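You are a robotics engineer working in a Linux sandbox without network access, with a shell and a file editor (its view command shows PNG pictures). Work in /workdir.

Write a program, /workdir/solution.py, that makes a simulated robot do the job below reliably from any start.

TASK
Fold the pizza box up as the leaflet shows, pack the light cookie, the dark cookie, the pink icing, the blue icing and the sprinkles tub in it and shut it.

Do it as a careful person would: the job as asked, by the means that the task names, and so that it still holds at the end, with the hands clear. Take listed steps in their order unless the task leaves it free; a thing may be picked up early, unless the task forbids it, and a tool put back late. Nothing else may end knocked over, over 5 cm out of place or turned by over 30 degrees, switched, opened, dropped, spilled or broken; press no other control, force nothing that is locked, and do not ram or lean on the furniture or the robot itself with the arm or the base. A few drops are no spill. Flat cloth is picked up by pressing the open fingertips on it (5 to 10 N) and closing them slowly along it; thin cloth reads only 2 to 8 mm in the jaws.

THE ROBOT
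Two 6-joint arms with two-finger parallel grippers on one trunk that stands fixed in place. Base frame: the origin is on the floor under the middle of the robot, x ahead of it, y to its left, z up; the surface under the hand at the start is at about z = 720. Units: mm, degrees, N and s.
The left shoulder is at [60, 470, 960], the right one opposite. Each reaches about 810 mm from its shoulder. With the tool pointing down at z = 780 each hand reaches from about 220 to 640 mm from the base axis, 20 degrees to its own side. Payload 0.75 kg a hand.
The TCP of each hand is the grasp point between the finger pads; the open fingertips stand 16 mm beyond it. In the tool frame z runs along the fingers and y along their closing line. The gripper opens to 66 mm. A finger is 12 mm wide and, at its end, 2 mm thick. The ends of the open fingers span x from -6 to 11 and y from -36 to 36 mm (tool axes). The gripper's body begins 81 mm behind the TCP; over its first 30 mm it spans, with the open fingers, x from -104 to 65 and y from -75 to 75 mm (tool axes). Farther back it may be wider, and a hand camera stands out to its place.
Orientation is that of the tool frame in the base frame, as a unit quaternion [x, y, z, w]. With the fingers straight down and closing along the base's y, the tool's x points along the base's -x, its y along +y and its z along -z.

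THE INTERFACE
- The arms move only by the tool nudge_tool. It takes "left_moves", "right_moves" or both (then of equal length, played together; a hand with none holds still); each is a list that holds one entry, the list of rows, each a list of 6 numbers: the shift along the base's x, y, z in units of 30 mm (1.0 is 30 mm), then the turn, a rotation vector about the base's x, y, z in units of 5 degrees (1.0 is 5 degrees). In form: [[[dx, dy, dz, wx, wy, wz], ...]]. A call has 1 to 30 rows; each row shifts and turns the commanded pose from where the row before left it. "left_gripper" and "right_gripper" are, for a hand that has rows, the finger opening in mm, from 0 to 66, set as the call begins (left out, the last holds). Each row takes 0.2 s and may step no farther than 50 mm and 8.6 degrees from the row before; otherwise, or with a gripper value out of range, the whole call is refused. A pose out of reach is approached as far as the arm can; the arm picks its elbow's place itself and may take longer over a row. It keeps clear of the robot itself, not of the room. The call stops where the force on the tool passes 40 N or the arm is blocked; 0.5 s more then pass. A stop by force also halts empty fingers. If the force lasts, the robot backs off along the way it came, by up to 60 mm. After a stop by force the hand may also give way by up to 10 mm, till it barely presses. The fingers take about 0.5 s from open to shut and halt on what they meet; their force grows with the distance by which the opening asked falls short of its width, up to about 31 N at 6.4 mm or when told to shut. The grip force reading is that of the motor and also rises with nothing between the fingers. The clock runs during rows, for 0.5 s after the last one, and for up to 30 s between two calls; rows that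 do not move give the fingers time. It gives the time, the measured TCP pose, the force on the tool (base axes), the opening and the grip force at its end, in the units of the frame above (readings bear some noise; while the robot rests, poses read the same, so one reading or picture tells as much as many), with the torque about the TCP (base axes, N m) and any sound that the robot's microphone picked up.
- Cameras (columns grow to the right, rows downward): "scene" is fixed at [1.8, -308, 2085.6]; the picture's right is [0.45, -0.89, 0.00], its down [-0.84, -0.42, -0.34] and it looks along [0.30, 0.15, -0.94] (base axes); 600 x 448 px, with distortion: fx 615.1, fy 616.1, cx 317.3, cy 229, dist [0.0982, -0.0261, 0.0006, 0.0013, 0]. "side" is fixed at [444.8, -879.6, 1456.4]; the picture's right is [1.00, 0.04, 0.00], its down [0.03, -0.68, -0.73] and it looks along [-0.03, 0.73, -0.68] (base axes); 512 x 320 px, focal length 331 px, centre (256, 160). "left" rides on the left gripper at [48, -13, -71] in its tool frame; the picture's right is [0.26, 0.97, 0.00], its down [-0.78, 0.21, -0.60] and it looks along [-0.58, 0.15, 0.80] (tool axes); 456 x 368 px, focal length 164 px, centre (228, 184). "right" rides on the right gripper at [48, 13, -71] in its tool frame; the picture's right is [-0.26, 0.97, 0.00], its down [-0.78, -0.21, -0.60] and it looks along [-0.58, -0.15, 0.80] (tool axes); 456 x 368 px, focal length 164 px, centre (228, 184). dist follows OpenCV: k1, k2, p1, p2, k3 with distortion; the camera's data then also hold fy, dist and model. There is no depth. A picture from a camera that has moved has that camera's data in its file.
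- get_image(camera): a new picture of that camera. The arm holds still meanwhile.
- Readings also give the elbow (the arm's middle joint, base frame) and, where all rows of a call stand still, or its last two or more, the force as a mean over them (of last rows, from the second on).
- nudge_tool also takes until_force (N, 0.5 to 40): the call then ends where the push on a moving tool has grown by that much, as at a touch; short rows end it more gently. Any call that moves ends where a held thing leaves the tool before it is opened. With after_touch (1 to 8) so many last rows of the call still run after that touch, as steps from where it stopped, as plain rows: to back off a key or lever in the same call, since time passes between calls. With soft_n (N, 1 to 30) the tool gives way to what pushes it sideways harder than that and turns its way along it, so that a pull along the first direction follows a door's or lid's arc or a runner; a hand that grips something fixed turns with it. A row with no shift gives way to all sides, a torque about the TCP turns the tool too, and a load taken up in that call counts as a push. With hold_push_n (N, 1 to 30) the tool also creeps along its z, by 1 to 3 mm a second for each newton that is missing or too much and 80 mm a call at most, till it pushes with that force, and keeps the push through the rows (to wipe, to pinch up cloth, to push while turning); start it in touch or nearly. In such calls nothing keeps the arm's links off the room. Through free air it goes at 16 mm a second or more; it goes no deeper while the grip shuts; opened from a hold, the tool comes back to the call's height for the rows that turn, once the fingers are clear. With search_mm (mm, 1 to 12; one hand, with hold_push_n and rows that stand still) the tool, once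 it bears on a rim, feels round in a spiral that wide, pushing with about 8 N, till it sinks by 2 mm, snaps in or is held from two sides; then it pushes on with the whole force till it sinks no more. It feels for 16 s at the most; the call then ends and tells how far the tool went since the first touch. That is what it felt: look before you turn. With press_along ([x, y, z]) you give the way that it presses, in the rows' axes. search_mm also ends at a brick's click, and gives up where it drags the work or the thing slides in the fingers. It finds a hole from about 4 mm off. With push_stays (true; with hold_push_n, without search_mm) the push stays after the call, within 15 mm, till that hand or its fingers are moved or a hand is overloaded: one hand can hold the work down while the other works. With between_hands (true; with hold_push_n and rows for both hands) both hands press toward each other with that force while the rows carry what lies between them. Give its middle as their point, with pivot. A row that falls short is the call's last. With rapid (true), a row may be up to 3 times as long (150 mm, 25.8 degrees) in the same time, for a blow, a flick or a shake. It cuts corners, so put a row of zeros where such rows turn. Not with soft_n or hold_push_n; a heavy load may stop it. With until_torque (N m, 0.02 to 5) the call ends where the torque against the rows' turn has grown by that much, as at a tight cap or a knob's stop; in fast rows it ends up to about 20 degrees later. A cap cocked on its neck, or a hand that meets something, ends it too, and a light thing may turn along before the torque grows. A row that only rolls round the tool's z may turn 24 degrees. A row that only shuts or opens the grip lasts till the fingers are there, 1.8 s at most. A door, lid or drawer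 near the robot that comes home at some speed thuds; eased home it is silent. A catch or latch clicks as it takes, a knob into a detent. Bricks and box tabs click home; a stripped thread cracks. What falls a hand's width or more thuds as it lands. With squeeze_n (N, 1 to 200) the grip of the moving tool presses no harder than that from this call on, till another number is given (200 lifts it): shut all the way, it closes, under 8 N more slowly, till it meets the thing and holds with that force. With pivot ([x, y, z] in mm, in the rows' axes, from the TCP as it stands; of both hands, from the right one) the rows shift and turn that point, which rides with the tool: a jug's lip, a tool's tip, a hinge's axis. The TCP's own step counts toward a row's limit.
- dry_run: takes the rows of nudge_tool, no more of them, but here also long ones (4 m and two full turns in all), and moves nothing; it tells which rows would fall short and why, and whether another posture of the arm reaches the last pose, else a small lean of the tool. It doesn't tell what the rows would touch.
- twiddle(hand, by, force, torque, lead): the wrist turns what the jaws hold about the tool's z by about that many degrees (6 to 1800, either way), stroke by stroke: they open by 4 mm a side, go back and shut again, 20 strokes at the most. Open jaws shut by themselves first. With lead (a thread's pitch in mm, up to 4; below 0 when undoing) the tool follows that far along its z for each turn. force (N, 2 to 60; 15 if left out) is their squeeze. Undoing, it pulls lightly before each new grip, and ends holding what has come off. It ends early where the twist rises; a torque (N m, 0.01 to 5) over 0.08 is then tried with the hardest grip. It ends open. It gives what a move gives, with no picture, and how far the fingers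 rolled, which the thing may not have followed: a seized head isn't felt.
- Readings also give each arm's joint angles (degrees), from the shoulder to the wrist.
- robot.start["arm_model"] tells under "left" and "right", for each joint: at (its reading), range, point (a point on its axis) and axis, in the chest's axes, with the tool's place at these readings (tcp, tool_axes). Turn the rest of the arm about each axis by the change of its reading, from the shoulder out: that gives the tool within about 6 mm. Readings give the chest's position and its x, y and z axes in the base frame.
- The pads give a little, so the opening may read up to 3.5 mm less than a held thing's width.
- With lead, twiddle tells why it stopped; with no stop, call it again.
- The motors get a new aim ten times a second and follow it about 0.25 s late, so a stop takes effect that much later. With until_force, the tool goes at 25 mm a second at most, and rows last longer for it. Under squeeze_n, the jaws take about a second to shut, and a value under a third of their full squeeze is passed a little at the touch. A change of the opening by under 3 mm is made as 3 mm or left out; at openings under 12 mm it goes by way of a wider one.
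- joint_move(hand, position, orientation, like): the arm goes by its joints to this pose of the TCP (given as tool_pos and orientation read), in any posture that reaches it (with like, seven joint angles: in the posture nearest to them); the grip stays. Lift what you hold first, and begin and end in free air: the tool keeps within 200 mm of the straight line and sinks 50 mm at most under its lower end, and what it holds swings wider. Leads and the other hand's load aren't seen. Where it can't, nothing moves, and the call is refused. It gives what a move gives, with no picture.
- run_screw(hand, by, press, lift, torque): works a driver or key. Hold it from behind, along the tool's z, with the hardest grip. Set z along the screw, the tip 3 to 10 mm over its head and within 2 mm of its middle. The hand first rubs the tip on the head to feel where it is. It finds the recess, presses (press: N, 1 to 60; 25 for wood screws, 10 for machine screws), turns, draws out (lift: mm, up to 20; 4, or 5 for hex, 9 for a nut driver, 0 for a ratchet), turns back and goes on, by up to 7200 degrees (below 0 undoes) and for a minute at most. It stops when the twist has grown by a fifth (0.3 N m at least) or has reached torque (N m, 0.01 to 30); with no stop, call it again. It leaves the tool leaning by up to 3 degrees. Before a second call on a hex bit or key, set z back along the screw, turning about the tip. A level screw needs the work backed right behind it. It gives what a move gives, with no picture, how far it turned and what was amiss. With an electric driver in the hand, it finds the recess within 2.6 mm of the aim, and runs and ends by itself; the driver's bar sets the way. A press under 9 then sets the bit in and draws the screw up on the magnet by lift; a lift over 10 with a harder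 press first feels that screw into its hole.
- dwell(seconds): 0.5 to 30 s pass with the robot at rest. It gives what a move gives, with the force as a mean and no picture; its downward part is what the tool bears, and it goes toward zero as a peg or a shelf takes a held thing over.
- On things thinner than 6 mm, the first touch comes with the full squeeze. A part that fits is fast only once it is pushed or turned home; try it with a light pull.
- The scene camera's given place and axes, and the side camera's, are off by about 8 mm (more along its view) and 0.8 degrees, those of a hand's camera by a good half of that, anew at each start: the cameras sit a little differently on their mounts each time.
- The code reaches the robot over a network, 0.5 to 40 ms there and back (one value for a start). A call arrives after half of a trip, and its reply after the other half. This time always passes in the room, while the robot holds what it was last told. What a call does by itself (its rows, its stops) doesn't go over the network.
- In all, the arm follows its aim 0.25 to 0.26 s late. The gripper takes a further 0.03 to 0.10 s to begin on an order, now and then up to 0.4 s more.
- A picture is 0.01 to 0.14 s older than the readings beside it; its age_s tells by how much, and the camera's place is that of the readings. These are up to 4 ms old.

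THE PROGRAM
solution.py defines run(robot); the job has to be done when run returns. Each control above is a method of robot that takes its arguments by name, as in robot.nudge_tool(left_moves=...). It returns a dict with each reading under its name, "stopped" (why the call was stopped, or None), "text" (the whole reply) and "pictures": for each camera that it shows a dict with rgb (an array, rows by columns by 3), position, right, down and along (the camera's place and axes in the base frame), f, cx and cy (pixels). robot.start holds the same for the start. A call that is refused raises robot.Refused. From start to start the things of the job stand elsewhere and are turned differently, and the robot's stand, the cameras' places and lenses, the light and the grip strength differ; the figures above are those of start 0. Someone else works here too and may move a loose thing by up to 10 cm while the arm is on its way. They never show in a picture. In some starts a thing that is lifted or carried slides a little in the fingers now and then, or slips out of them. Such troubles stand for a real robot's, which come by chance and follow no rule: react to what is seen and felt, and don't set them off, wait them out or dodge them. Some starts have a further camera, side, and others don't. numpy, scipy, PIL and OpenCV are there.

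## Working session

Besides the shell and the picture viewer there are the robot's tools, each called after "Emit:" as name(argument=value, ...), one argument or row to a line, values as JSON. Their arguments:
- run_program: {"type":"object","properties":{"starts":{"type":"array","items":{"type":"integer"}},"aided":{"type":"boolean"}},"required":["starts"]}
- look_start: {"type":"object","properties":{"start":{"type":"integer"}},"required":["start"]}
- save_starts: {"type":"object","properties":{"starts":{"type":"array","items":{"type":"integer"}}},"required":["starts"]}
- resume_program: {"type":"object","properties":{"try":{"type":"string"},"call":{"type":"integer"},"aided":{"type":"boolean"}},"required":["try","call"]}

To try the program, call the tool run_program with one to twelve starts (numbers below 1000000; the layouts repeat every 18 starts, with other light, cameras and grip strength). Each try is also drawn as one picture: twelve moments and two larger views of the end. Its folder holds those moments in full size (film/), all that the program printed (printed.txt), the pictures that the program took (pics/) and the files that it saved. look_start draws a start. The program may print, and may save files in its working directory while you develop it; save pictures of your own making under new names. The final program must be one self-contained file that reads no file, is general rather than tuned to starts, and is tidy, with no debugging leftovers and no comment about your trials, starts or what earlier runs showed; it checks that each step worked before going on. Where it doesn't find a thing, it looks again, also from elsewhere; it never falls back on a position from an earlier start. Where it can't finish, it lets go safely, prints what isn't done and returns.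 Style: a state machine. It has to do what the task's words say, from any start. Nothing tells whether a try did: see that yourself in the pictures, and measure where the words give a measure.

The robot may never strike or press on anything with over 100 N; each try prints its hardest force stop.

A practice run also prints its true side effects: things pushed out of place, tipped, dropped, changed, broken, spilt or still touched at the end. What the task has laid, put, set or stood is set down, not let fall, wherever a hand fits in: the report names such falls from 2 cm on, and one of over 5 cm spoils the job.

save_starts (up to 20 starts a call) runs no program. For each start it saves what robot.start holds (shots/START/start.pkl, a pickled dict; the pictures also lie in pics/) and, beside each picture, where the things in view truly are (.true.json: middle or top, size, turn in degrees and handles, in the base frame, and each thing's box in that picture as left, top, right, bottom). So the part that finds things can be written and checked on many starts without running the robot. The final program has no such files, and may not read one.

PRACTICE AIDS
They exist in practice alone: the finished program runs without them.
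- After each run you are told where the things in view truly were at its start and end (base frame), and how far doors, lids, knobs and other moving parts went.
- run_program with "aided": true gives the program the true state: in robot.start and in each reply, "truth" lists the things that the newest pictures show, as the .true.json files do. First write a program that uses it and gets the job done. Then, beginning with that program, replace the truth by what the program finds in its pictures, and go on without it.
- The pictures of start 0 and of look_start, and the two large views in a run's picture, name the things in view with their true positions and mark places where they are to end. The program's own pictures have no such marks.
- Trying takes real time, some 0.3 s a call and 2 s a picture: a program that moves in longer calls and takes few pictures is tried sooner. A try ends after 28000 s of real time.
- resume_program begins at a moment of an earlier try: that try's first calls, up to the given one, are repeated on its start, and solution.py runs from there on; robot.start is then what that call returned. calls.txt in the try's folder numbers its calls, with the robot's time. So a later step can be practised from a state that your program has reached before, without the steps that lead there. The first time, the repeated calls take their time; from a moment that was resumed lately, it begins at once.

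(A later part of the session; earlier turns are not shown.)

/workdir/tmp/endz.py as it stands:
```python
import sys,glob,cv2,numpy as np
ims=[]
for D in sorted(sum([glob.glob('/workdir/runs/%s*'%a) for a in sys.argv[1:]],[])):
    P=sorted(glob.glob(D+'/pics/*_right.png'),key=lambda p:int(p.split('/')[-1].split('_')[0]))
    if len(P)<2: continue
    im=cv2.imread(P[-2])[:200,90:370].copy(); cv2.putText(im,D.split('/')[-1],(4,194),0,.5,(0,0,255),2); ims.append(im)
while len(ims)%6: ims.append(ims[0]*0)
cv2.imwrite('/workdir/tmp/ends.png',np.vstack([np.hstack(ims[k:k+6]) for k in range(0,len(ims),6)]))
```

Emit:
run_program(
  starts=[234,235,236,237,238,239,240,241,242,243,244,245],
)

```text
start 234: the program ran to its end; ended at 1487 s after 923 calls; force stops 0; side effects: none; picture: runs/133_start234/film.png
truly, at the start (base frame, mm): pizza box middle [364.0, -161.0, 721.0], turned 161.0 degrees; light cookie middle [333.0, 193.0, 732.0], turned -90.0 degrees; pizza box inside top [364.0, -163.0, 723.0], turned 161.0 degrees; dark cookie middle [345.0, 117.0, 732.0], turned -70.0 degrees; pink icing middle [420.0, 193.0, 735.0], turned -90.0 degrees; blue icing middle [430.0, 117.0, 735.0], turned -90.0 degrees; sprinkles tub middle [503.0, 155.0, 735.0], turned -90.0 degrees; pizza box left side middle [474.0, -198.0, 721.0], turned to 0.0 degrees (shut 90.0, open 0.0); pizza box front wall middle [403.0, -47.0, 721.0], turned to -0.0 degrees (shut 90.0, open 0.0); pizza box back wall middle [325.0, -276.0, 721.0], turned to -0.0 degrees (shut 90.0, open 0.0); pizza box right side middle [255.0, -124.0, 721.0], turned to 0.0 degrees (shut 90.0, open 0.0); pizza box wall top middle [412.0, -21.0, 721.0], turned to -0.0 degrees (shut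 90.0, open 0.0); pizza box left front ear middle [513.0, -82.0, 721.0], turned to -0.0 degrees (shut 90.0, open 0.0); pizza box left back ear middle [435.0, -312.0, 721.0], turned to 0.0 degrees (shut 90.0, open 0.0); pizza box inner wall middle [420.0, 5.0, 721.0], turned to 0.0 degrees (shut 90.0, open 0.0); pizza box right front ear middle [294.0, -8.0, 721.0], turned to -0.0 degrees (shut 90.0, open 0.0)
truly, at the end (base frame, mm): pizza box middle [371.0, -157.0, 721.0], turned -178.0 degrees; light cookie middle [338.0, -199.0, 731.0], turned -60.0 degrees; pizza box inside top [372.0, -159.0, 723.0], turned -178.0 degrees; dark cookie middle [334.0, -123.0, 731.0], turned 19.0 degrees; pink icing middle [419.0, -211.0, 734.0], turned -165.0 degrees; blue icing middle [403.0, -163.0, 734.0], turned -30.0 degrees; sprinkles tub middle [418.0, -115.0, 734.0], turned -120.0 degrees; teal party tray middle [418.0, 152.0, 725.0], turned -90.0 degrees
truly, parts that move: pizza box left side turns from 90 (shut) to 0 (open) degrees: 0 at the start, 0 to 144.9 on the way, 90 at the end; pizza box front wall turns from 90 (shut) to 0 (open) degrees: -0 at the start, -3.9 to 90.6 on the way, 89.5 at the end; pizza box back wall turns from 90 (shut) to 0 (open) degrees: -0 at the start, -2.2 to 90.5 on the way, 87.5 at the end; pizza box right side turns from 90 (shut) to 0 (open) degrees: 0 at the start, -0.1 to 145.1 on the way, 90.4 at the end; pizza box wall top turns from 90 (shut) to 0 (open) degrees: -0 at the start, -0 to 97.8 on the way, 82.2 at the end; pizza box left front ear turns from 90 (shut) to 0 (open) degrees: -0 at the start, -20.1 to 151.3 on the way, 89.6 at the end; pizza box left back ear turns from 90 (shut) to 0 (open) degrees: 0 at the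 start, -20.5 to 149.7 on the way, 89.4 at the end; pizza box inner wall turns from 90 (shut) to 0 (open) degrees: 0 at the start, 0 to 109.1 on the way, 96.8 at the end
packing: a finger has met something on its way to the blue icing

start 235: the program ran to its end; ended at 1442 s after 877 calls; force stops 0; side effects: none; picture: runs/133_start235/film.png
truly, at the start (base frame, mm): pizza box middle [375.0, -152.0, 721.0], turned 146.0 degrees; light cookie middle [335.0, 212.0, 732.0], turned -92.0 degrees; pizza box inside top [374.0, -153.0, 723.0], turned 146.0 degrees; dark cookie middle [344.0, 136.0, 732.0], turned -72.0 degrees; pink icing middle [421.0, 209.0, 735.0], turned -92.0 degrees; blue icing middle [429.0, 133.0, 735.0], turned -92.0 degrees; sprinkles tub middle [503.0, 168.0, 735.0], turned -92.0 degrees; teal party tray middle [415.0, 171.0, 725.0], turned -92.0 degrees; pizza box right side middle [280.0, -86.0, 721.0], turned to 0.0 degrees (shut 90.0, open 0.0); pizza box right front ear middle [349.0, 15.0, 721.0], turned to 0.0 degrees (shut 90.0, open 0.0); pizza box front wall middle [444.0, -52.0, 721.0], turned to -0.0 degrees (shut 90.0, open 0.0); pizza box wall top middle [459.0, -29.0, 721.0], turned to -0.0 degrees (shut 90.0, open 0.0); pizza box right back ear middle [212.0, -186.0, 721.0], turned to 0.0 degrees (shut 90.0, open 0.0); pizza box back wall middle [307.0, -251.0, 721.0], turned to -0.0 degrees (shut 90.0, open 0.0); pizza box inner wall middle [474.0, -7.0, 721.0], turned to -0.0 degrees (shut 90.0, open 0.0); pizza box left side middle [471.0, -217.0, 721.0], turned to -0.0 degrees (shut 90.0, open 0.0)
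truly, at the end (base frame, mm): pizza box middle [371.0, -155.0, 721.0], turned -178.0 degrees; light cookie middle [335.0, -196.0, 731.0], turned -155.0 degrees; pizza box inside top [371.0, -157.0, 723.0], turned -178.0 degrees; dark cookie middle [333.0, -117.0, 731.0], turned 15.0 degrees; pink icing middle [418.0, -209.0, 734.0], turned -169.0 degrees; blue icing middle [399.0, -159.0, 734.0], turned -140.0 degrees; sprinkles tub middle [416.0, -110.0, 734.0], turned -124.0 degrees; teal party tray middle [419.0, 169.0, 725.0], turned -92.0 degrees
truly, parts that move: pizza box right side turns from 90 (shut) to 0 (open) degrees: 0 at the start, 0 to 145.5 on the way, 89.6 at the end; pizza box right front ear turns from 90 (shut) to 0 (open) degrees: 0 at the start, -21.5 to 151.4 on the way, 89.6 at the end; pizza box front wall turns from 90 (shut) to 0 (open) degrees: -0 at the start, -3.4 to 90.6 on the way, 89.4 at the end; pizza box wall top turns from 90 (shut) to 0 (open) degrees: -0 at the start, -0 to 98.4 on the way, 83.6 at the end; pizza box right back ear turns from 90 (shut) to 0 (open) degrees: 0 at the start, -21.9 to 151.1 on the way, 89.4 at the end; pizza box back wall turns from 90 (shut) to 0 (open) degrees: -0 at the start, -2.2 to 90.5 on the way, 87.5 at the end; pizza box inner wall turns from 90 (shut) to 0 (open) degrees: -0 at the start, -0 to 107.6 on the way, 95.5 at the end; pizza box left side turns from 90 (shut) to 0 (open) degrees: -0 at the start, -0 to 144.9 on the way, 89.8 at the end

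start 236: the program ran to its end; ended at 1504 s after 945 calls; force stops 0; side effects: none; picture: runs/133_start236/film.png
truly, at the start (base frame, mm): pizza box middle [408.0, -250.0, 721.0], turned 148.0 degrees; light cookie middle [328.0, 92.0, 732.0], turned -86.0 degrees; pizza box inside top [407.0, -251.0, 723.0], turned 148.0 degrees; dark cookie middle [345.0, 17.0, 732.0], turned -66.0 degrees; pink icing middle [415.0, 98.0, 735.0], turned -86.0 degrees; blue icing middle [430.0, 23.0, 735.0], turned -86.0 degrees; sprinkles tub middle [500.0, 65.0, 735.0], turned -86.0 degrees; pizza box right side middle [310.0, -189.0, 721.0], turned to 0.0 degrees (shut 90.0, open 0.0); pizza box right front ear middle [374.0, -85.0, 721.0], turned to -0.0 degrees (shut 90.0, open 0.0); pizza box front wall middle [472.0, -147.0, 721.0], turned to -0.0 degrees (shut 90.0, open 0.0); pizza box wall top middle [486.0, -124.0, 721.0], turned to -0.0 degrees (shut 90.0, open 0.0); pizza box inner wall middle [500.0, -101.0, 721.0], turned to 0.0 degrees (shut 90.0, open 0.0); pizza box right back ear middle [247.0, -291.0, 721.0], turned to 0.0 degrees (shut 90.0, open 0.0); pizza box back wall middle [344.0, -352.0, 721.0], turned to -0.0 degrees (shut 90.0, open 0.0); pizza box left side middle [506.0, -311.0, 721.0], turned to 0.0 degrees (shut 90.0, open 0.0); teal party tray middle [412.0, 59.0, 725.0], turned -86.0 degrees
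truly, at the end (base frame, mm): pizza box middle [377.0, -152.0, 721.0], turned -177.0 degrees; light cookie middle [345.0, -191.0, 731.0], turned -42.0 degrees; pizza box inside top [377.0, -154.0, 723.0], turned -177.0 degrees; dark cookie middle [339.0, -116.0, 731.0], turned -6.0 degrees; pink icing middle [430.0, -200.0, 734.0], turned -176.0 degrees; blue icing middle [410.0, -157.0, 734.0], turned -172.0 degrees; sprinkles tub middle [423.0, -107.0, 734.0], turned 154.0 degrees; teal party tray middle [418.0, 68.0, 725.0], turned -86.0 degrees; lighting board middle [585.0, 565.0, 767.0], turned -180.0 degrees
truly, parts that move: pizza box right side turns from 90 (shut) to 0 (open) degrees: 0 at the start, 0 to 145.6 on the way, 90.2 at the end; pizza box right front ear turns from 90 (shut) to 0 (open) degrees: -0 at the start, -22.1 to 152.2 on the way, 89.6 at the end; pizza box front wall turns from 90 (shut) to 0 (open) degrees: -0 at the start, -4 to 90.6 on the way, 89.5 at the end; pizza box wall top turns from 90 (shut) to 0 (open) degrees: -0 at the start, -0 to 97.7 on the way, 81.5 at the end; pizza box inner wall turns from 90 (shut) to 0 (open) degrees: 0 at the start, 0 to 109.3 on the way, 97.6 at the end; pizza box right back ear turns from 90 (shut) to 0 (open) degrees: 0 at the start, -22.5 to 150.2 on the way, 89.4 at the end; pizza box back wall turns from 90 (shut) to 0 (open) degrees: -0 at the start, -2.3 to 90.5 on the way, 87.6 at the end; pizza box left side turns from 90 (shut) to 0 (open) degrees: 0 at the start, 0 to 145.2 on the way, 89.6 at the end

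start 237: the program ran to its end; ended at 1603 s after 1034 calls; force stops 0; side effects: none; picture: runs/133_start237/film.png
truly, at the start (base frame, mm): pizza box middle [413.0, -246.0, 721.0], turned 165.0 degrees; light cookie middle [524.0, 62.0, 732.0], turned 82.0 degrees; pizza box inside top [413.0, -248.0, 723.0], turned 165.0 degrees; dark cookie middle [523.0, 139.0, 732.0], turned 102.0 degrees; pink icing middle [438.0, 74.0, 735.0], turned 82.0 degrees; blue icing middle [438.0, 151.0, 735.0], turned 82.0 degrees; sprinkles tub middle [361.0, 124.0, 735.0], turned 82.0 degrees; pizza box right side middle [301.0, -217.0, 721.0], turned to 0.0 degrees (shut 90.0, open 0.0); pizza box front wall middle [444.0, -129.0, 721.0], turned to -0.0 degrees (shut 90.0, open 0.0); pizza box right front ear middle [332.0, -98.0, 721.0], turned to -0.0 degrees (shut 90.0, open 0.0); teal party tray middle [448.0, 111.0, 725.0], turned 82.0 degrees; pizza box wall top middle [451.0, -103.0, 721.0], turned to -0.0 degrees (shut 90.0, open 0.0); pizza box inner wall middle [458.0, -77.0, 721.0], turned to 0.0 degrees (shut 90.0, open 0.0); pizza box right back ear middle [271.0, -333.0, 721.0], turned to 0.0 degrees (shut 90.0, open 0.0); pizza box back wall middle [383.0, -363.0, 721.0], turned to -0.0 degrees (shut 90.0, open 0.0); pizza box left side middle [525.0, -275.0, 721.0], turned to 0.0 degrees (shut 90.0, open 0.0)
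truly, at the end (base frame, mm): pizza box middle [372.0, -152.0, 721.0], turned -176.0 degrees; light cookie middle [339.0, -195.0, 731.0], turned 113.0 degrees; pizza box inside top [373.0, -154.0, 723.0], turned -176.0 degrees; dark cookie middle [332.0, -122.0, 731.0], turned -15.0 degrees; pink icing middle [424.0, -197.0, 734.0], turned -8.0 degrees; blue icing middle [402.0, -154.0, 734.0], turned -24.0 degrees; sprinkles tub middle [416.0, -100.0, 734.0], turned 111.0 degrees; teal party tray middle [450.0, 111.0, 725.0], turned 82.0 degrees; lighting board middle [535.0, 615.0, 767.0], turned -180.0 degrees
truly, parts that move: pizza box right side turns from 90 (shut) to 0 (open) degrees: 0 at the start, -0.1 to 145 on the way, 90.1 at the end; pizza box front wall turns from 90 (shut) to 0 (open) degrees: -0 at the start, -4.2 to 90.7 on the way, 89.4 at the end; pizza box right front ear turns from 90 (shut) to 0 (open) degrees: -0 at the start, -20.4 to 152.3 on the way, 89.6 at the end; pizza box wall top turns from 90 (shut) to 0 (open) degrees: -0 at the start, -0 to 98.4 on the way, 82.7 at the end; pizza box inner wall turns from 90 (shut) to 0 (open) degrees: 0 at the start, 0 to 107.8 on the way, 96.4 at the end; pizza box right back ear turns from 90 (shut) to 0 (open) degrees: 0 at the start, -20.8 to 150.3 on the way, 89.6 at the end; pizza box back wall turns from 90 (shut) to 0 (open) degrees: -0 at the start, -2.2 to 90.5 on the way, 89.5 at the end; pizza box left side turns from 90 (shut) to 0 (open) degrees: 0 at the start, 0 to 144 on the way, 89.4 at the end

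start 238: the program ran to its end; ended at 1552 s after 944 calls; force stops 0; side effects: none; picture: runs/133_start238/film.png
truly, at the start (base frame, mm): pizza box middle [411.0, -230.0, 721.0], turned 166.0 degrees; light cookie middle [283.0, 139.0, 732.0], turned -94.0 degrees; pizza box inside top [411.0, -231.0, 723.0], turned 166.0 degrees; dark cookie middle [290.0, 62.0, 732.0], turned -74.0 degrees; pink icing middle [369.0, 133.0, 735.0], turned -94.0 degrees; blue icing middle [375.0, 57.0, 735.0], turned -94.0 degrees; sprinkles tub middle [450.0, 90.0, 735.0], turned -94.0 degrees; teal party tray middle [362.0, 96.0, 725.0], turned -94.0 degrees; pizza box right front ear middle [329.0, -83.0, 721.0], turned to -0.0 degrees (shut 90.0, open 0.0); pizza box right side middle [299.0, -202.0, 721.0], turned to 0.0 degrees (shut 90.0, open 0.0); pizza box front wall middle [440.0, -113.0, 721.0], turned to -0.0 degrees (shut 90.0, open 0.0); pizza box wall top middle [447.0, -86.0, 721.0], turned to -0.0 degrees (shut 90.0, open 0.0); pizza box inner wall middle [453.0, -60.0, 721.0], turned to 0.0 degrees (shut 90.0, open 0.0); pizza box right back ear middle [270.0, -318.0, 721.0], turned to 0.0 degrees (shut 90.0, open 0.0); pizza box back wall middle [382.0, -347.0, 721.0], turned to -0.0 degrees (shut 90.0, open 0.0); pizza box left front ear middle [553.0, -139.0, 721.0], turned to -0.0 degrees (shut 90.0, open 0.0)
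truly, at the end (base frame, mm): pizza box middle [362.0, -156.0, 721.0], turned -177.0 degrees; light cookie middle [327.0, -196.0, 731.0], turned -63.0 degrees; pizza box inside top [362.0, -157.0, 723.0], turned -177.0 degrees; dark cookie middle [322.0, -121.0, 731.0], turned -14.0 degrees; pink icing middle [412.0, -204.0, 734.0], turned 177.0 degrees; blue icing middle [393.0, -154.0, 734.0], turned 178.0 degrees; sprinkles tub middle [405.0, -103.0, 734.0], turned -63.0 degrees; teal party tray middle [363.0, 98.0, 725.0], turned -94.0 degrees; lighting board middle [535.0, 615.0, 767.0], turned -180.0 degrees
truly, parts that move: pizza box right front ear turns from 90 (shut) to 0 (open) degrees: -0 at the start, -20.7 to 151.8 on the way, 89.6 at the end; pizza box right side turns from 90 (shut) to 0 (open) degrees: 0 at the start, 0 to 145.1 on the way, 89.4 at the end; pizza box front wall turns from 90 (shut) to 0 (open) degrees: -0 at the start, -4.2 to 90.6 on the way, 89.5 at the end; pizza box wall top turns from 90 (shut) to 0 (open) degrees: -0 at the start, -0 to 97.7 on the way, 80.9 at the end; pizza box inner wall turns from 90 (shut) to 0 (open) degrees: 0 at the start, 0 to 108.8 on the way, 98.2 at the end; pizza box right back ear turns from 90 (shut) to 0 (open) degrees: 0 at the start, -21.1 to 150.5 on the way, 89.5 at the end; pizza box back wall turns from 90 (shut) to 0 (open) degrees: -0 at the start, -2.3 to 90.5 on the way, 89.2 at the end; pizza box left front ear turns from 90 (shut) to 0 (open) degrees: -0 at the start, -19.7 to 150.1 on the way, 89.6 at the end
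lid: the card has been moved

start 239: the program ran to its end; ended at 1662 s after 1070 calls; force stops 0; side effects: none; picture: runs/133_start239/film.png
truly, at the start (base frame, mm): pizza box middle [317.0, -240.0, 721.0], turned -147.0 degrees; light cookie middle [415.0, 145.0, 732.0], turned -109.0 degrees; pizza box inside top [318.0, -241.0, 723.0], turned -147.0 degrees; dark cookie middle [402.0, 69.0, 732.0], turned -89.0 degrees; pink icing middle [497.0, 118.0, 735.0], turned -109.0 degrees; blue icing middle [483.0, 42.0, 735.0], turned -109.0 degrees; sprinkles tub middle [564.0, 55.0, 735.0], turned -109.0 degrees; pizza box left back ear middle [479.0, -279.0, 721.0], turned to 0.0 degrees (shut 90.0, open 0.0); pizza box back wall middle [382.0, -341.0, 721.0], turned to -0.0 degrees (shut 90.0, open 0.0); pizza box left side middle [414.0, -177.0, 721.0], turned to 0.0 degrees (shut 90.0, open 0.0); pizza box left lid wing middle [535.0, -385.0, 721.0], turned to 0.0 degrees (shut 90.0, open 0.0); pizza box lid middle [444.0, -439.0, 721.0], turned to 0.0 degrees (shut 90.0, open 0.0); teal party tray middle [480.0, 83.0, 725.0], turned -109.0 degrees; pizza box right back ear middle [284.0, -403.0, 721.0], turned to 0.0 degrees (shut 90.0, open 0.0); pizza box right lid wing middle [356.0, -498.0, 721.0], turned to 0.0 degrees (shut 90.0, open 0.0); pizza box right side middle [219.0, -302.0, 721.0], turned to 0.0 degrees (shut 90.0, open 0.0)
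truly, at the end (base frame, mm): pizza box middle [373.0, -148.0, 721.0], turned -176.0 degrees; light cookie middle [343.0, -188.0, 731.0], turned 68.0 degrees; pizza box inside top [373.0, -150.0, 723.0], turned -176.0 degrees; dark cookie middle [334.0, -111.0, 731.0], turned -27.0 degrees; pink icing middle [422.0, -195.0, 734.0], turned -179.0 degrees; blue icing middle [406.0, -150.0, 734.0], turned 176.0 degrees; sprinkles tub middle [416.0, -96.0, 734.0], turned -168.0 degrees; lighting board middle [535.0, 615.0, 767.0], turned -180.0 degrees; teal party tray middle [482.0, 82.0, 725.0], turned -108.0 degrees
truly, parts that move: pizza box left back ear turns from 90 (shut) to 0 (open) degrees: 0 at the start, -21 to 151.4 on the way, 89.4 at the end; pizza box back wall turns from 90 (shut) to 0 (open) degrees: -0 at the start, -2.2 to 90.5 on the way, 87.5 at the end; pizza box left side turns from 90 (shut) to 0 (open) degrees: 0 at the start, 0 to 145.1 on the way, 89.6 at the end; pizza box left lid wing turns from 90 (shut) to 0 (open) degrees: 0 at the start, 0 to 149 on the way, 88.3 at the end; pizza box lid turns from 90 (shut) to 0 (open) degrees: 0 at the start, -2 to 94.6 on the way, 94.6 at the end; pizza box right back ear turns from 90 (shut) to 0 (open) degrees: 0 at the start, -19.5 to 150.5 on the way, 89.4 at the end; pizza box right lid wing turns from 90 (shut) to 0 (open) degrees: 0 at the start, -0.2 to 149.7 on the way, 88.7 at the end; pizza box right side turns from 90 (shut) to 0 (open) degrees: 0 at the start, 0 to 144.6 on the way, 89.6 at the end
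packing: the pink icing has been moved

start 240: the program ran to its end; ended at 1567 s after 968 calls; force stops 0; side effects: none; picture: runs/133_start240/film.png
truly, at the start (base frame, mm): pizza box middle [516.0, -304.0, 721.0], turned -171.0 degrees; light cookie middle [567.0, 25.0, 732.0], turned 100.0 degrees; pizza box inside top [516.0, -306.0, 723.0], turned -171.0 degrees; dark cookie middle [543.0, 98.0, 732.0], turned 120.0 degrees; pink icing middle [481.0, 11.0, 735.0], turned 100.0 degrees; blue icing middle [459.0, 84.0, 735.0], turned 100.0 degrees; sprinkles tub middle [393.0, 35.0, 735.0], turned 100.0 degrees; pizza box right side middle [402.0, -323.0, 721.0], turned to 0.0 degrees (shut 90.0, open 0.0); pizza box right back ear middle [421.0, -441.0, 721.0], turned to 0.0 degrees (shut 90.0, open 0.0); pizza box right front ear middle [382.0, -202.0, 721.0], turned to -0.0 degrees (shut 90.0, open 0.0); pizza box back wall middle [535.0, -423.0, 721.0], turned to -0.0 degrees (shut 90.0, open 0.0); pizza box front wall middle [496.0, -185.0, 721.0], turned to -0.0 degrees (shut 90.0, open 0.0); pizza box wall top middle [491.0, -158.0, 721.0], turned to -0.0 degrees (shut 90.0, open 0.0); pizza box inner wall middle [487.0, -131.0, 721.0], turned to 0.0 degrees (shut 90.0, open 0.0); teal party tray middle [480.0, 49.0, 725.0], turned 100.0 degrees; pizza box left side middle [630.0, -285.0, 721.0], turned to 0.0 degrees (shut 90.0, open 0.0)
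truly, at the end (base frame, mm): pizza box middle [371.0, -167.0, 721.0], turned -177.0 degrees; light cookie middle [337.0, -209.0, 731.0], turned 88.0 degrees; pizza box inside top [371.0, -168.0, 723.0], turned -177.0 degrees; dark cookie middle [334.0, -136.0, 731.0], turned 15.0 degrees; pink icing middle [424.0, -220.0, 734.0], turned 13.0 degrees; blue icing middle [401.0, -163.0, 734.0], turned 116.0 degrees; sprinkles tub middle [414.0, -111.0, 734.0], turned 129.0 degrees; lighting board middle [585.0, 565.0, 767.0], turned -180.0 degrees; teal party tray middle [482.0, 51.0, 725.0], turned 100.0 degrees
truly, parts that move: pizza box right side turns from 90 (shut) to 0 (open) degrees: 0 at the start, -0.1 to 144.8 on the way, 90.4 at the end; pizza box right back ear turns from 90 (shut) to 0 (open) degrees: 0 at the start, -20 to 148.8 on the way, 89.4 at the end; pizza box right front ear turns from 90 (shut) to 0 (open) degrees: -0 at the start, -19.6 to 152.7 on the way, 89.6 at the end; pizza box back wall turns from 90 (shut) to 0 (open) degrees: -0 at the start, -2.2 to 90.5 on the way, 87.5 at the end; pizza box front wall turns from 90 (shut) to 0 (open) degrees: -0 at the start, -3.4 to 90.6 on the way, 89.4 at the end; pizza box wall top turns from 90 (shut) to 0 (open) degrees: -0 at the start, -0 to 98.5 on the way, 84.6 at the end; pizza box inner wall turns from 90 (shut) to 0 (open) degrees: 0 at the start, 0 to 109 on the way, 94.6 at the end; pizza box left side turns from 90 (shut) to 0 (open) degrees: 0 at the start, 0 to 145.3 on the way, 89.6 at the end

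start 241: the program ran to its end; ended at 1474 s after 906 calls; force stops 0; side effects: none; picture: runs/133_start241/film.png
truly, at the start (base frame, mm): pizza box middle [494.0, -320.0, 721.0], turned -154.0 degrees; light cookie middle [333.0, 93.0, 732.0], turned -90.0 degrees; pizza box inside top [495.0, -322.0, 723.0], turned -154.0 degrees; dark cookie middle [345.0, 17.0, 732.0], turned -70.0 degrees; pink icing middle [420.0, 93.0, 735.0], turned -90.0 degrees; blue icing middle [430.0, 17.0, 735.0], turned -90.0 degrees; sprinkles tub middle [503.0, 55.0, 735.0], turned -90.0 degrees; teal party tray middle [415.0, 55.0, 725.0], turned -90.0 degrees; pizza box right front ear middle [337.0, -260.0, 721.0], turned to -0.0 degrees (shut 90.0, open 0.0); pizza box front wall middle [442.0, -212.0, 721.0], turned to -0.0 degrees (shut 90.0, open 0.0); pizza box right side middle [390.0, -371.0, 721.0], turned to 0.0 degrees (shut 90.0, open 0.0); pizza box wall top middle [430.0, -187.0, 721.0], turned to -0.0 degrees (shut 90.0, open 0.0); pizza box inner wall middle [418.0, -163.0, 721.0], turned to 0.0 degrees (shut 90.0, open 0.0); pizza box left front ear middle [545.0, -160.0, 721.0], turned to -0.0 degrees (shut 90.0, open 0.0); pizza box left side middle [598.0, -270.0, 721.0], turned to 0.0 degrees (shut 90.0, open 0.0); pizza box right back ear middle [442.0, -479.0, 721.0], turned to 0.0 degrees (shut 90.0, open 0.0)
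truly, at the end (base frame, mm): pizza box middle [369.0, -149.0, 721.0], turned -176.0 degrees; light cookie middle [337.0, -192.0, 731.0], turned -46.0 degrees; pizza box inside top [370.0, -151.0, 723.0], turned -176.0 degrees; dark cookie middle [329.0, -111.0, 731.0], turned -10.0 degrees; pink icing middle [426.0, -202.0, 734.0], turned -179.0 degrees; blue icing middle [404.0, -151.0, 734.0], turned -164.0 degrees; sprinkles tub middle [407.0, -89.0, 734.0], turned -47.0 degrees; lighting board middle [585.0, 565.0, 767.0], turned -180.0 degrees; teal party tray middle [417.0, 57.0, 725.0], turned -90.0 degrees
truly, parts that move: pizza box right front ear turns from 90 (shut) to 0 (open) degrees: -0 at the start, -19.7 to 150.8 on the way, 89.6 at the end; pizza box front wall turns from 90 (shut) to 0 (open) degrees: -0 at the start, -2.8 to 90.6 on the way, 89.4 at the end; pizza box right side turns from 90 (shut) to 0 (open) degrees: 0 at the start, 0 to 144.8 on the way, 90 at the end; pizza box wall top turns from 90 (shut) to 0 (open) degrees: -0 at the start, -0 to 97.9 on the way, 85.3 at the end; pizza box inner wall turns from 90 (shut) to 0 (open) degrees: 0 at the start, 0 to 104.7 on the way, 93.8 at the end; pizza box left front ear turns from 90 (shut) to 0 (open) degrees: -0 at the start, -20.4 to 147.1 on the way, 89.6 at the end; pizza box left side turns from 90 (shut) to 0 (open) degrees: 0 at the start, 0 to 145 on the way, 89.4 at the end; pizza box right back ear turns from 90 (shut) to 0 (open) degrees: 0 at the start, -20.1 to 151.6 on the way, 90.1 at the end

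start 242: the program ran to its end; ended at 1485 s after 932 calls; force stops 0; side effects: none; picture: runs/133_start242/film.png
truly, at the start (base frame, mm): pizza box middle [401.0, -181.0, 721.0], turned 153.0 degrees; light cookie middle [287.0, 213.0, 732.0], turned -95.0 degrees; pizza box inside top [401.0, -183.0, 723.0], turned 153.0 degrees; dark cookie middle [292.0, 136.0, 732.0], turned -75.0 degrees; pink icing middle [373.0, 205.0, 735.0], turned -95.0 degrees; blue icing middle [376.0, 128.0, 735.0], turned -95.0 degrees; sprinkles tub middle [452.0, 159.0, 735.0], turned -95.0 degrees; teal party tray middle [365.0, 167.0, 725.0], turned -95.0 degrees; pizza box right side middle [298.0, -129.0, 721.0], turned to 0.0 degrees (shut 90.0, open 0.0); pizza box right front ear middle [354.0, -20.0, 721.0], turned to -0.0 degrees (shut 90.0, open 0.0); pizza box right back ear middle [244.0, -236.0, 721.0], turned to 0.0 degrees (shut 90.0, open 0.0); pizza box front wall middle [456.0, -74.0, 721.0], turned to -0.0 degrees (shut 90.0, open 0.0); pizza box back wall middle [347.0, -289.0, 721.0], turned to -0.0 degrees (shut 90.0, open 0.0); pizza box wall top middle [469.0, -50.0, 721.0], turned to -0.0 degrees (shut 90.0, open 0.0); pizza box inner wall middle [481.0, -26.0, 721.0], turned to 0.0 degrees (shut 90.0, open 0.0); pizza box left side middle [504.0, -234.0, 721.0], turned to 0.0 degrees (shut 90.0, open 0.0)
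truly, at the end (base frame, mm): pizza box middle [373.0, -150.0, 721.0], turned -178.0 degrees; light cookie middle [342.0, -193.0, 731.0], turned -37.0 degrees; pizza box inside top [373.0, -151.0, 723.0], turned -178.0 degrees; dark cookie middle [335.0, -117.0, 731.0], turned -32.0 degrees; pink icing middle [423.0, -202.0, 734.0], turned -172.0 degrees; blue icing middle [399.0, -148.0, 734.0], turned -142.0 degrees; sprinkles tub middle [419.0, -106.0, 734.0], turned -158.0 degrees; teal party tray middle [369.0, 164.0, 725.0], turned -95.0 degrees; lighting board middle [535.0, 665.0, 767.0], turned -180.0 degrees
truly, parts that move: pizza box right side turns from 90 (shut) to 0 (open) degrees: 0 at the start, 0 to 146.4 on the way, 90.6 at the end; pizza box right front ear turns from 90 (shut) to 0 (open) degrees: -0 at the start, -24.2 to 151.2 on the way, 89.6 at the end; pizza box right back ear turns from 90 (shut) to 0 (open) degrees: 0 at the start, -24.6 to 149.1 on the way, 89.5 at the end; pizza box front wall turns from 90 (shut) to 0 (open) degrees: -0 at the start, -3.6 to 90.6 on the way, 89.4 at the end; pizza box back wall turns from 90 (shut) to 0 (open) degrees: -0 at the start, -2.2 to 90.5 on the way, 87.5 at the end; pizza box wall top turns from 90 (shut) to 0 (open) degrees: -0 at the start, -0 to 97.7 on the way, 84.6 at the end; pizza box inner wall turns from 90 (shut) to 0 (open) degrees: 0 at the start, 0 to 108.8 on the way, 94.5 at the end; pizza box left side turns from 90 (shut) to 0 (open) degrees: 0 at the start, 0 to 145.4 on the way, 89.6 at the end

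start 243: the program ran to its end; ended at 1514 s after 946 calls; force stops 0; side effects: none; picture: runs/133_start243/film.png
truly, at the start (base frame, mm): pizza box middle [454.0, -262.0, 721.0], turned 170.0 degrees; light cookie middle [283.0, 143.0, 732.0], turned -90.0 degrees; pizza box inside top [454.0, -263.0, 723.0], turned 170.0 degrees; dark cookie middle [295.0, 67.0, 732.0], turned -70.0 degrees; pink icing middle [370.0, 143.0, 735.0], turned -90.0 degrees; blue icing middle [380.0, 67.0, 735.0], turned -90.0 degrees; sprinkles tub middle [453.0, 105.0, 735.0], turned -90.0 degrees; teal party tray middle [365.0, 105.0, 725.0], turned -90.0 degrees; pizza box right front ear middle [362.0, -121.0, 721.0], turned to -0.0 degrees (shut 90.0, open 0.0); pizza box right side middle [340.0, -241.0, 721.0], turned to 0.0 degrees (shut 90.0, open 0.0); pizza box inner wall middle [485.0, -89.0, 721.0], turned to 0.0 degrees (shut 90.0, open 0.0); pizza box front wall middle [475.0, -143.0, 721.0], turned to -0.0 degrees (shut 90.0, open 0.0); pizza box wall top middle [480.0, -116.0, 721.0], turned to -0.0 degrees (shut 90.0, open 0.0); pizza box right back ear middle [319.0, -359.0, 721.0], turned to 0.0 degrees (shut 90.0, open 0.0); pizza box back wall middle [433.0, -380.0, 721.0], turned to -0.0 degrees (shut 90.0, open 0.0); pizza box left front ear middle [589.0, -161.0, 721.0], turned to -0.0 degrees (shut 90.0, open 0.0)
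truly, at the end (base frame, mm): pizza box middle [377.0, -150.0, 721.0], turned -177.0 degrees; light cookie middle [344.0, -193.0, 731.0], turned -74.0 degrees; pizza box inside top [377.0, -152.0, 723.0], turned -177.0 degrees; dark cookie middle [341.0, -119.0, 731.0], turned 7.0 degrees; pink icing middle [428.0, -200.0, 734.0], turned 180.0 degrees; blue icing middle [407.0, -148.0, 734.0], turned -74.0 degrees; sprinkles tub middle [421.0, -100.0, 734.0], turned 149.0 degrees; teal party tray middle [368.0, 110.0, 725.0], turned -91.0 degrees; lighting board middle [535.0, 615.0, 767.0], turned -180.0 degrees
truly, parts that move: pizza box right front ear turns from 90 (shut) to 0 (open) degrees: -0 at the start, -20 to 152.1 on the way, 89.6 at the end; pizza box right side turns from 90 (shut) to 0 (open) degrees: 0 at the start, 0 to 144.9 on the way, 89.9 at the end; pizza box inner wall turns from 90 (shut) to 0 (open) degrees: 0 at the start, 0 to 106.9 on the way, 91.9 at the end; pizza box front wall turns from 90 (shut) to 0 (open) degrees: -0 at the start, -2.9 to 90.7 on the way, 89.4 at the end; pizza box wall top turns from 90 (shut) to 0 (open) degrees: -0 at the start, -0 to 98 on the way, 87.3 at the end; pizza box right back ear turns from 90 (shut) to 0 (open) degrees: 0 at the start, -20.4 to 149.8 on the way, 89.4 at the end; pizza box back wall turns from 90 (shut) to 0 (open) degrees: -0 at the start, -2.3 to 90.5 on the way, 87.5 at the end; pizza box left front ear turns from 90 (shut) to 0 (open) degrees: -0 at the start, -20.2 to 149.3 on the way, 89.6 at the end

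start 244: the program ran to its end; ended at 1544 s after 957 calls; force stops 0; side effects: none; picture: runs/133_start244/film.png
truly, at the start (base frame, mm): pizza box middle [393.0, -168.0, 721.0], turned -165.0 degrees; light cookie middle [464.0, 98.0, 732.0], turned 88.0 degrees; pizza box inside top [394.0, -170.0, 723.0], turned -165.0 degrees; dark cookie middle [454.0, 174.0, 732.0], turned 108.0 degrees; pink icing middle [377.0, 101.0, 735.0], turned 88.0 degrees; blue icing middle [369.0, 177.0, 735.0], turned 88.0 degrees; sprinkles tub middle [295.0, 142.0, 735.0], turned 88.0 degrees; pizza box front wall middle [363.0, -51.0, 721.0], turned to -0.0 degrees (shut 90.0, open 0.0); pizza box left side middle [505.0, -139.0, 721.0], turned to 0.0 degrees (shut 90.0, open 0.0); pizza box wall top middle [356.0, -25.0, 721.0], turned to -0.0 degrees (shut 90.0, open 0.0); pizza box left front ear middle [474.0, -21.0, 721.0], turned to -0.0 degrees (shut 90.0, open 0.0); pizza box right side middle [281.0, -197.0, 721.0], turned to 0.0 degrees (shut 90.0, open 0.0); pizza box inner wall middle [349.0, 1.0, 721.0], turned to 0.0 degrees (shut 90.0, open 0.0); pizza box back wall middle [423.0, -285.0, 721.0], turned to -0.0 degrees (shut 90.0, open 0.0); pizza box right front ear middle [251.0, -79.0, 721.0], turned to -0.0 degrees (shut 90.0, open 0.0); pizza box left back ear middle [535.0, -256.0, 721.0], turned to 0.0 degrees (shut 90.0, open 0.0)
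truly, at the end (base frame, mm): pizza box middle [377.0, -149.0, 721.0], turned -177.0 degrees; light cookie middle [349.0, -196.0, 731.0], turned 11.0 degrees; pizza box inside top [378.0, -150.0, 723.0], turned -177.0 degrees; dark cookie middle [340.0, -117.0, 731.0], turned 45.0 degrees; pink icing middle [430.0, -204.0, 734.0], turned 26.0 degrees; blue icing middle [410.0, -153.0, 734.0], turned 24.0 degrees; sprinkles tub middle [426.0, -107.0, 734.0], turned 145.0 degrees; teal party tray middle [383.0, 139.0, 725.0], turned 88.0 degrees; lighting board middle [535.0, 665.0, 767.0], turned -180.0 degrees
truly, parts that move: pizza box front wall turns from 90 (shut) to 0 (open) degrees: -0 at the start, -3.3 to 90.7 on the way, 89.4 at the end; pizza box left side turns from 90 (shut) to 0 (open) degrees: 0 at the start, 0 to 145 on the way, 89.8 at the end; pizza box wall top turns from 90 (shut) to 0 (open) degrees: -0 at the start, -0 to 98.4 on the way, 85.1 at the end; pizza box left front ear turns from 90 (shut) to 0 (open) degrees: -0 at the start, -20.3 to 150.3 on the way, 89.6 at the end; pizza box right side turns from 90 (shut) to 0 (open) degrees: 0 at the start, 0 to 143.1 on the way, 89.4 at the end; pizza box inner wall turns from 90 (shut) to 0 (open) degrees: 0 at the start, 0 to 108.4 on the way, 94 at the end; pizza box back wall turns from 90 (shut) to 0 (open) degrees: -0 at the start, -2.2 to 90.6 on the way, 89.8 at the end; pizza box right front ear turns from 90 (shut) to 0 (open) degrees: -0 at the start, -19.5 to 152.2 on the way, 89.6 at the end
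flap: the card has been moved
packing: the dark cookie has been moved

start 245: the program ran to its end; ended at 1464 s after 907 calls; force stops 0; side effects: none; picture: runs/133_start245/film.png
truly, at the start (base frame, mm): pizza box middle [306.0, -295.0, 721.0], turned 175.0 degrees; light cookie middle [283.0, 93.0, 732.0], turned -90.0 degrees; pizza box inside top [306.0, -297.0, 723.0], turned 175.0 degrees; dark cookie middle [295.0, 17.0, 732.0], turned -70.0 degrees; pink icing middle [370.0, 93.0, 735.0], turned -90.0 degrees; blue icing middle [380.0, 17.0, 735.0], turned -90.0 degrees; sprinkles tub middle [453.0, 55.0, 735.0], turned -90.0 degrees; teal party tray middle [365.0, 55.0, 725.0], turned -90.0 degrees; pizza box left side middle [422.0, -306.0, 721.0], turned to 0.0 degrees (shut 90.0, open 0.0); pizza box left front ear middle [432.0, -184.0, 721.0], turned to -0.0 degrees (shut 90.0, open 0.0); pizza box front wall middle [317.0, -175.0, 721.0], turned to -0.0 degrees (shut 90.0, open 0.0); pizza box wall top middle [320.0, -148.0, 721.0], turned to -0.0 degrees (shut 90.0, open 0.0); pizza box inner wall middle [322.0, -121.0, 721.0], turned to 0.0 degrees (shut 90.0, open 0.0); pizza box left back ear middle [411.0, -425.0, 721.0], turned to 0.0 degrees (shut 90.0, open 0.0); pizza box back wall middle [296.0, -416.0, 721.0], turned to -0.0 degrees (shut 90.0, open 0.0); pizza box right side middle [191.0, -285.0, 721.0], turned to 0.0 degrees (shut 90.0, open 0.0)
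truly, at the end (base frame, mm): pizza box middle [377.0, -149.0, 721.0], turned -177.0 degrees; light cookie middle [342.0, -188.0, 731.0], turned -93.0 degrees; pizza box inside top [377.0, -151.0, 723.0], turned -177.0 degrees; dark cookie middle [335.0, -119.0, 731.0], turned -29.0 degrees; pink icing middle [431.0, -203.0, 734.0], turned 180.0 degrees; blue icing middle [403.0, -143.0, 734.0], turned -44.0 degrees; sprinkles tub middle [418.0, -97.0, 734.0], turned -58.0 degrees; lighting board middle [535.0, 565.0, 767.0], turned -180.0 degrees; teal party tray middle [368.0, 58.0, 725.0], turned -90.0 degrees
truly, parts that move: pizza box left side turns from 90 (shut) to 0 (open) degrees: 0 at the start, 0 to 144.5 on the way, 89.5 at the end; pizza box left front ear turns from 90 (shut) to 0 (open) degrees: -0 at the start, -18.8 to 150.7 on the way, 89.6 at the end; pizza box front wall turns from 90 (shut) to 0 (open) degrees: -0 at the start, -3 to 90.6 on the way, 89.4 at the end; pizza box wall top turns from 90 (shut) to 0 (open) degrees: -0 at the start, -0 to 96.8 on the way, 83.1 at the end; pizza box inner wall turns from 90 (shut) to 0 (open) degrees: 0 at the start, 0 to 108.2 on the way, 96 at the end; pizza box left back ear turns from 90 (shut) to 0 (open) degrees: 0 at the start, -19.2 to 153.3 on the way, 89.4 at the end; pizza box back wall turns from 90 (shut) to 0 (open) degrees: -0 at the start, -2.2 to 90.5 on the way, 87.9 at the end; pizza box right side turns from 90 (shut) to 0 (open) degrees: 0 at the start, 0 to 143.4 on the way, 89.7 at the end
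```

```bash
cd /workdir; python3 tmp/endz.py 133; cmp solution.py keep/solution_133.py && echo same
```

```text
same
```

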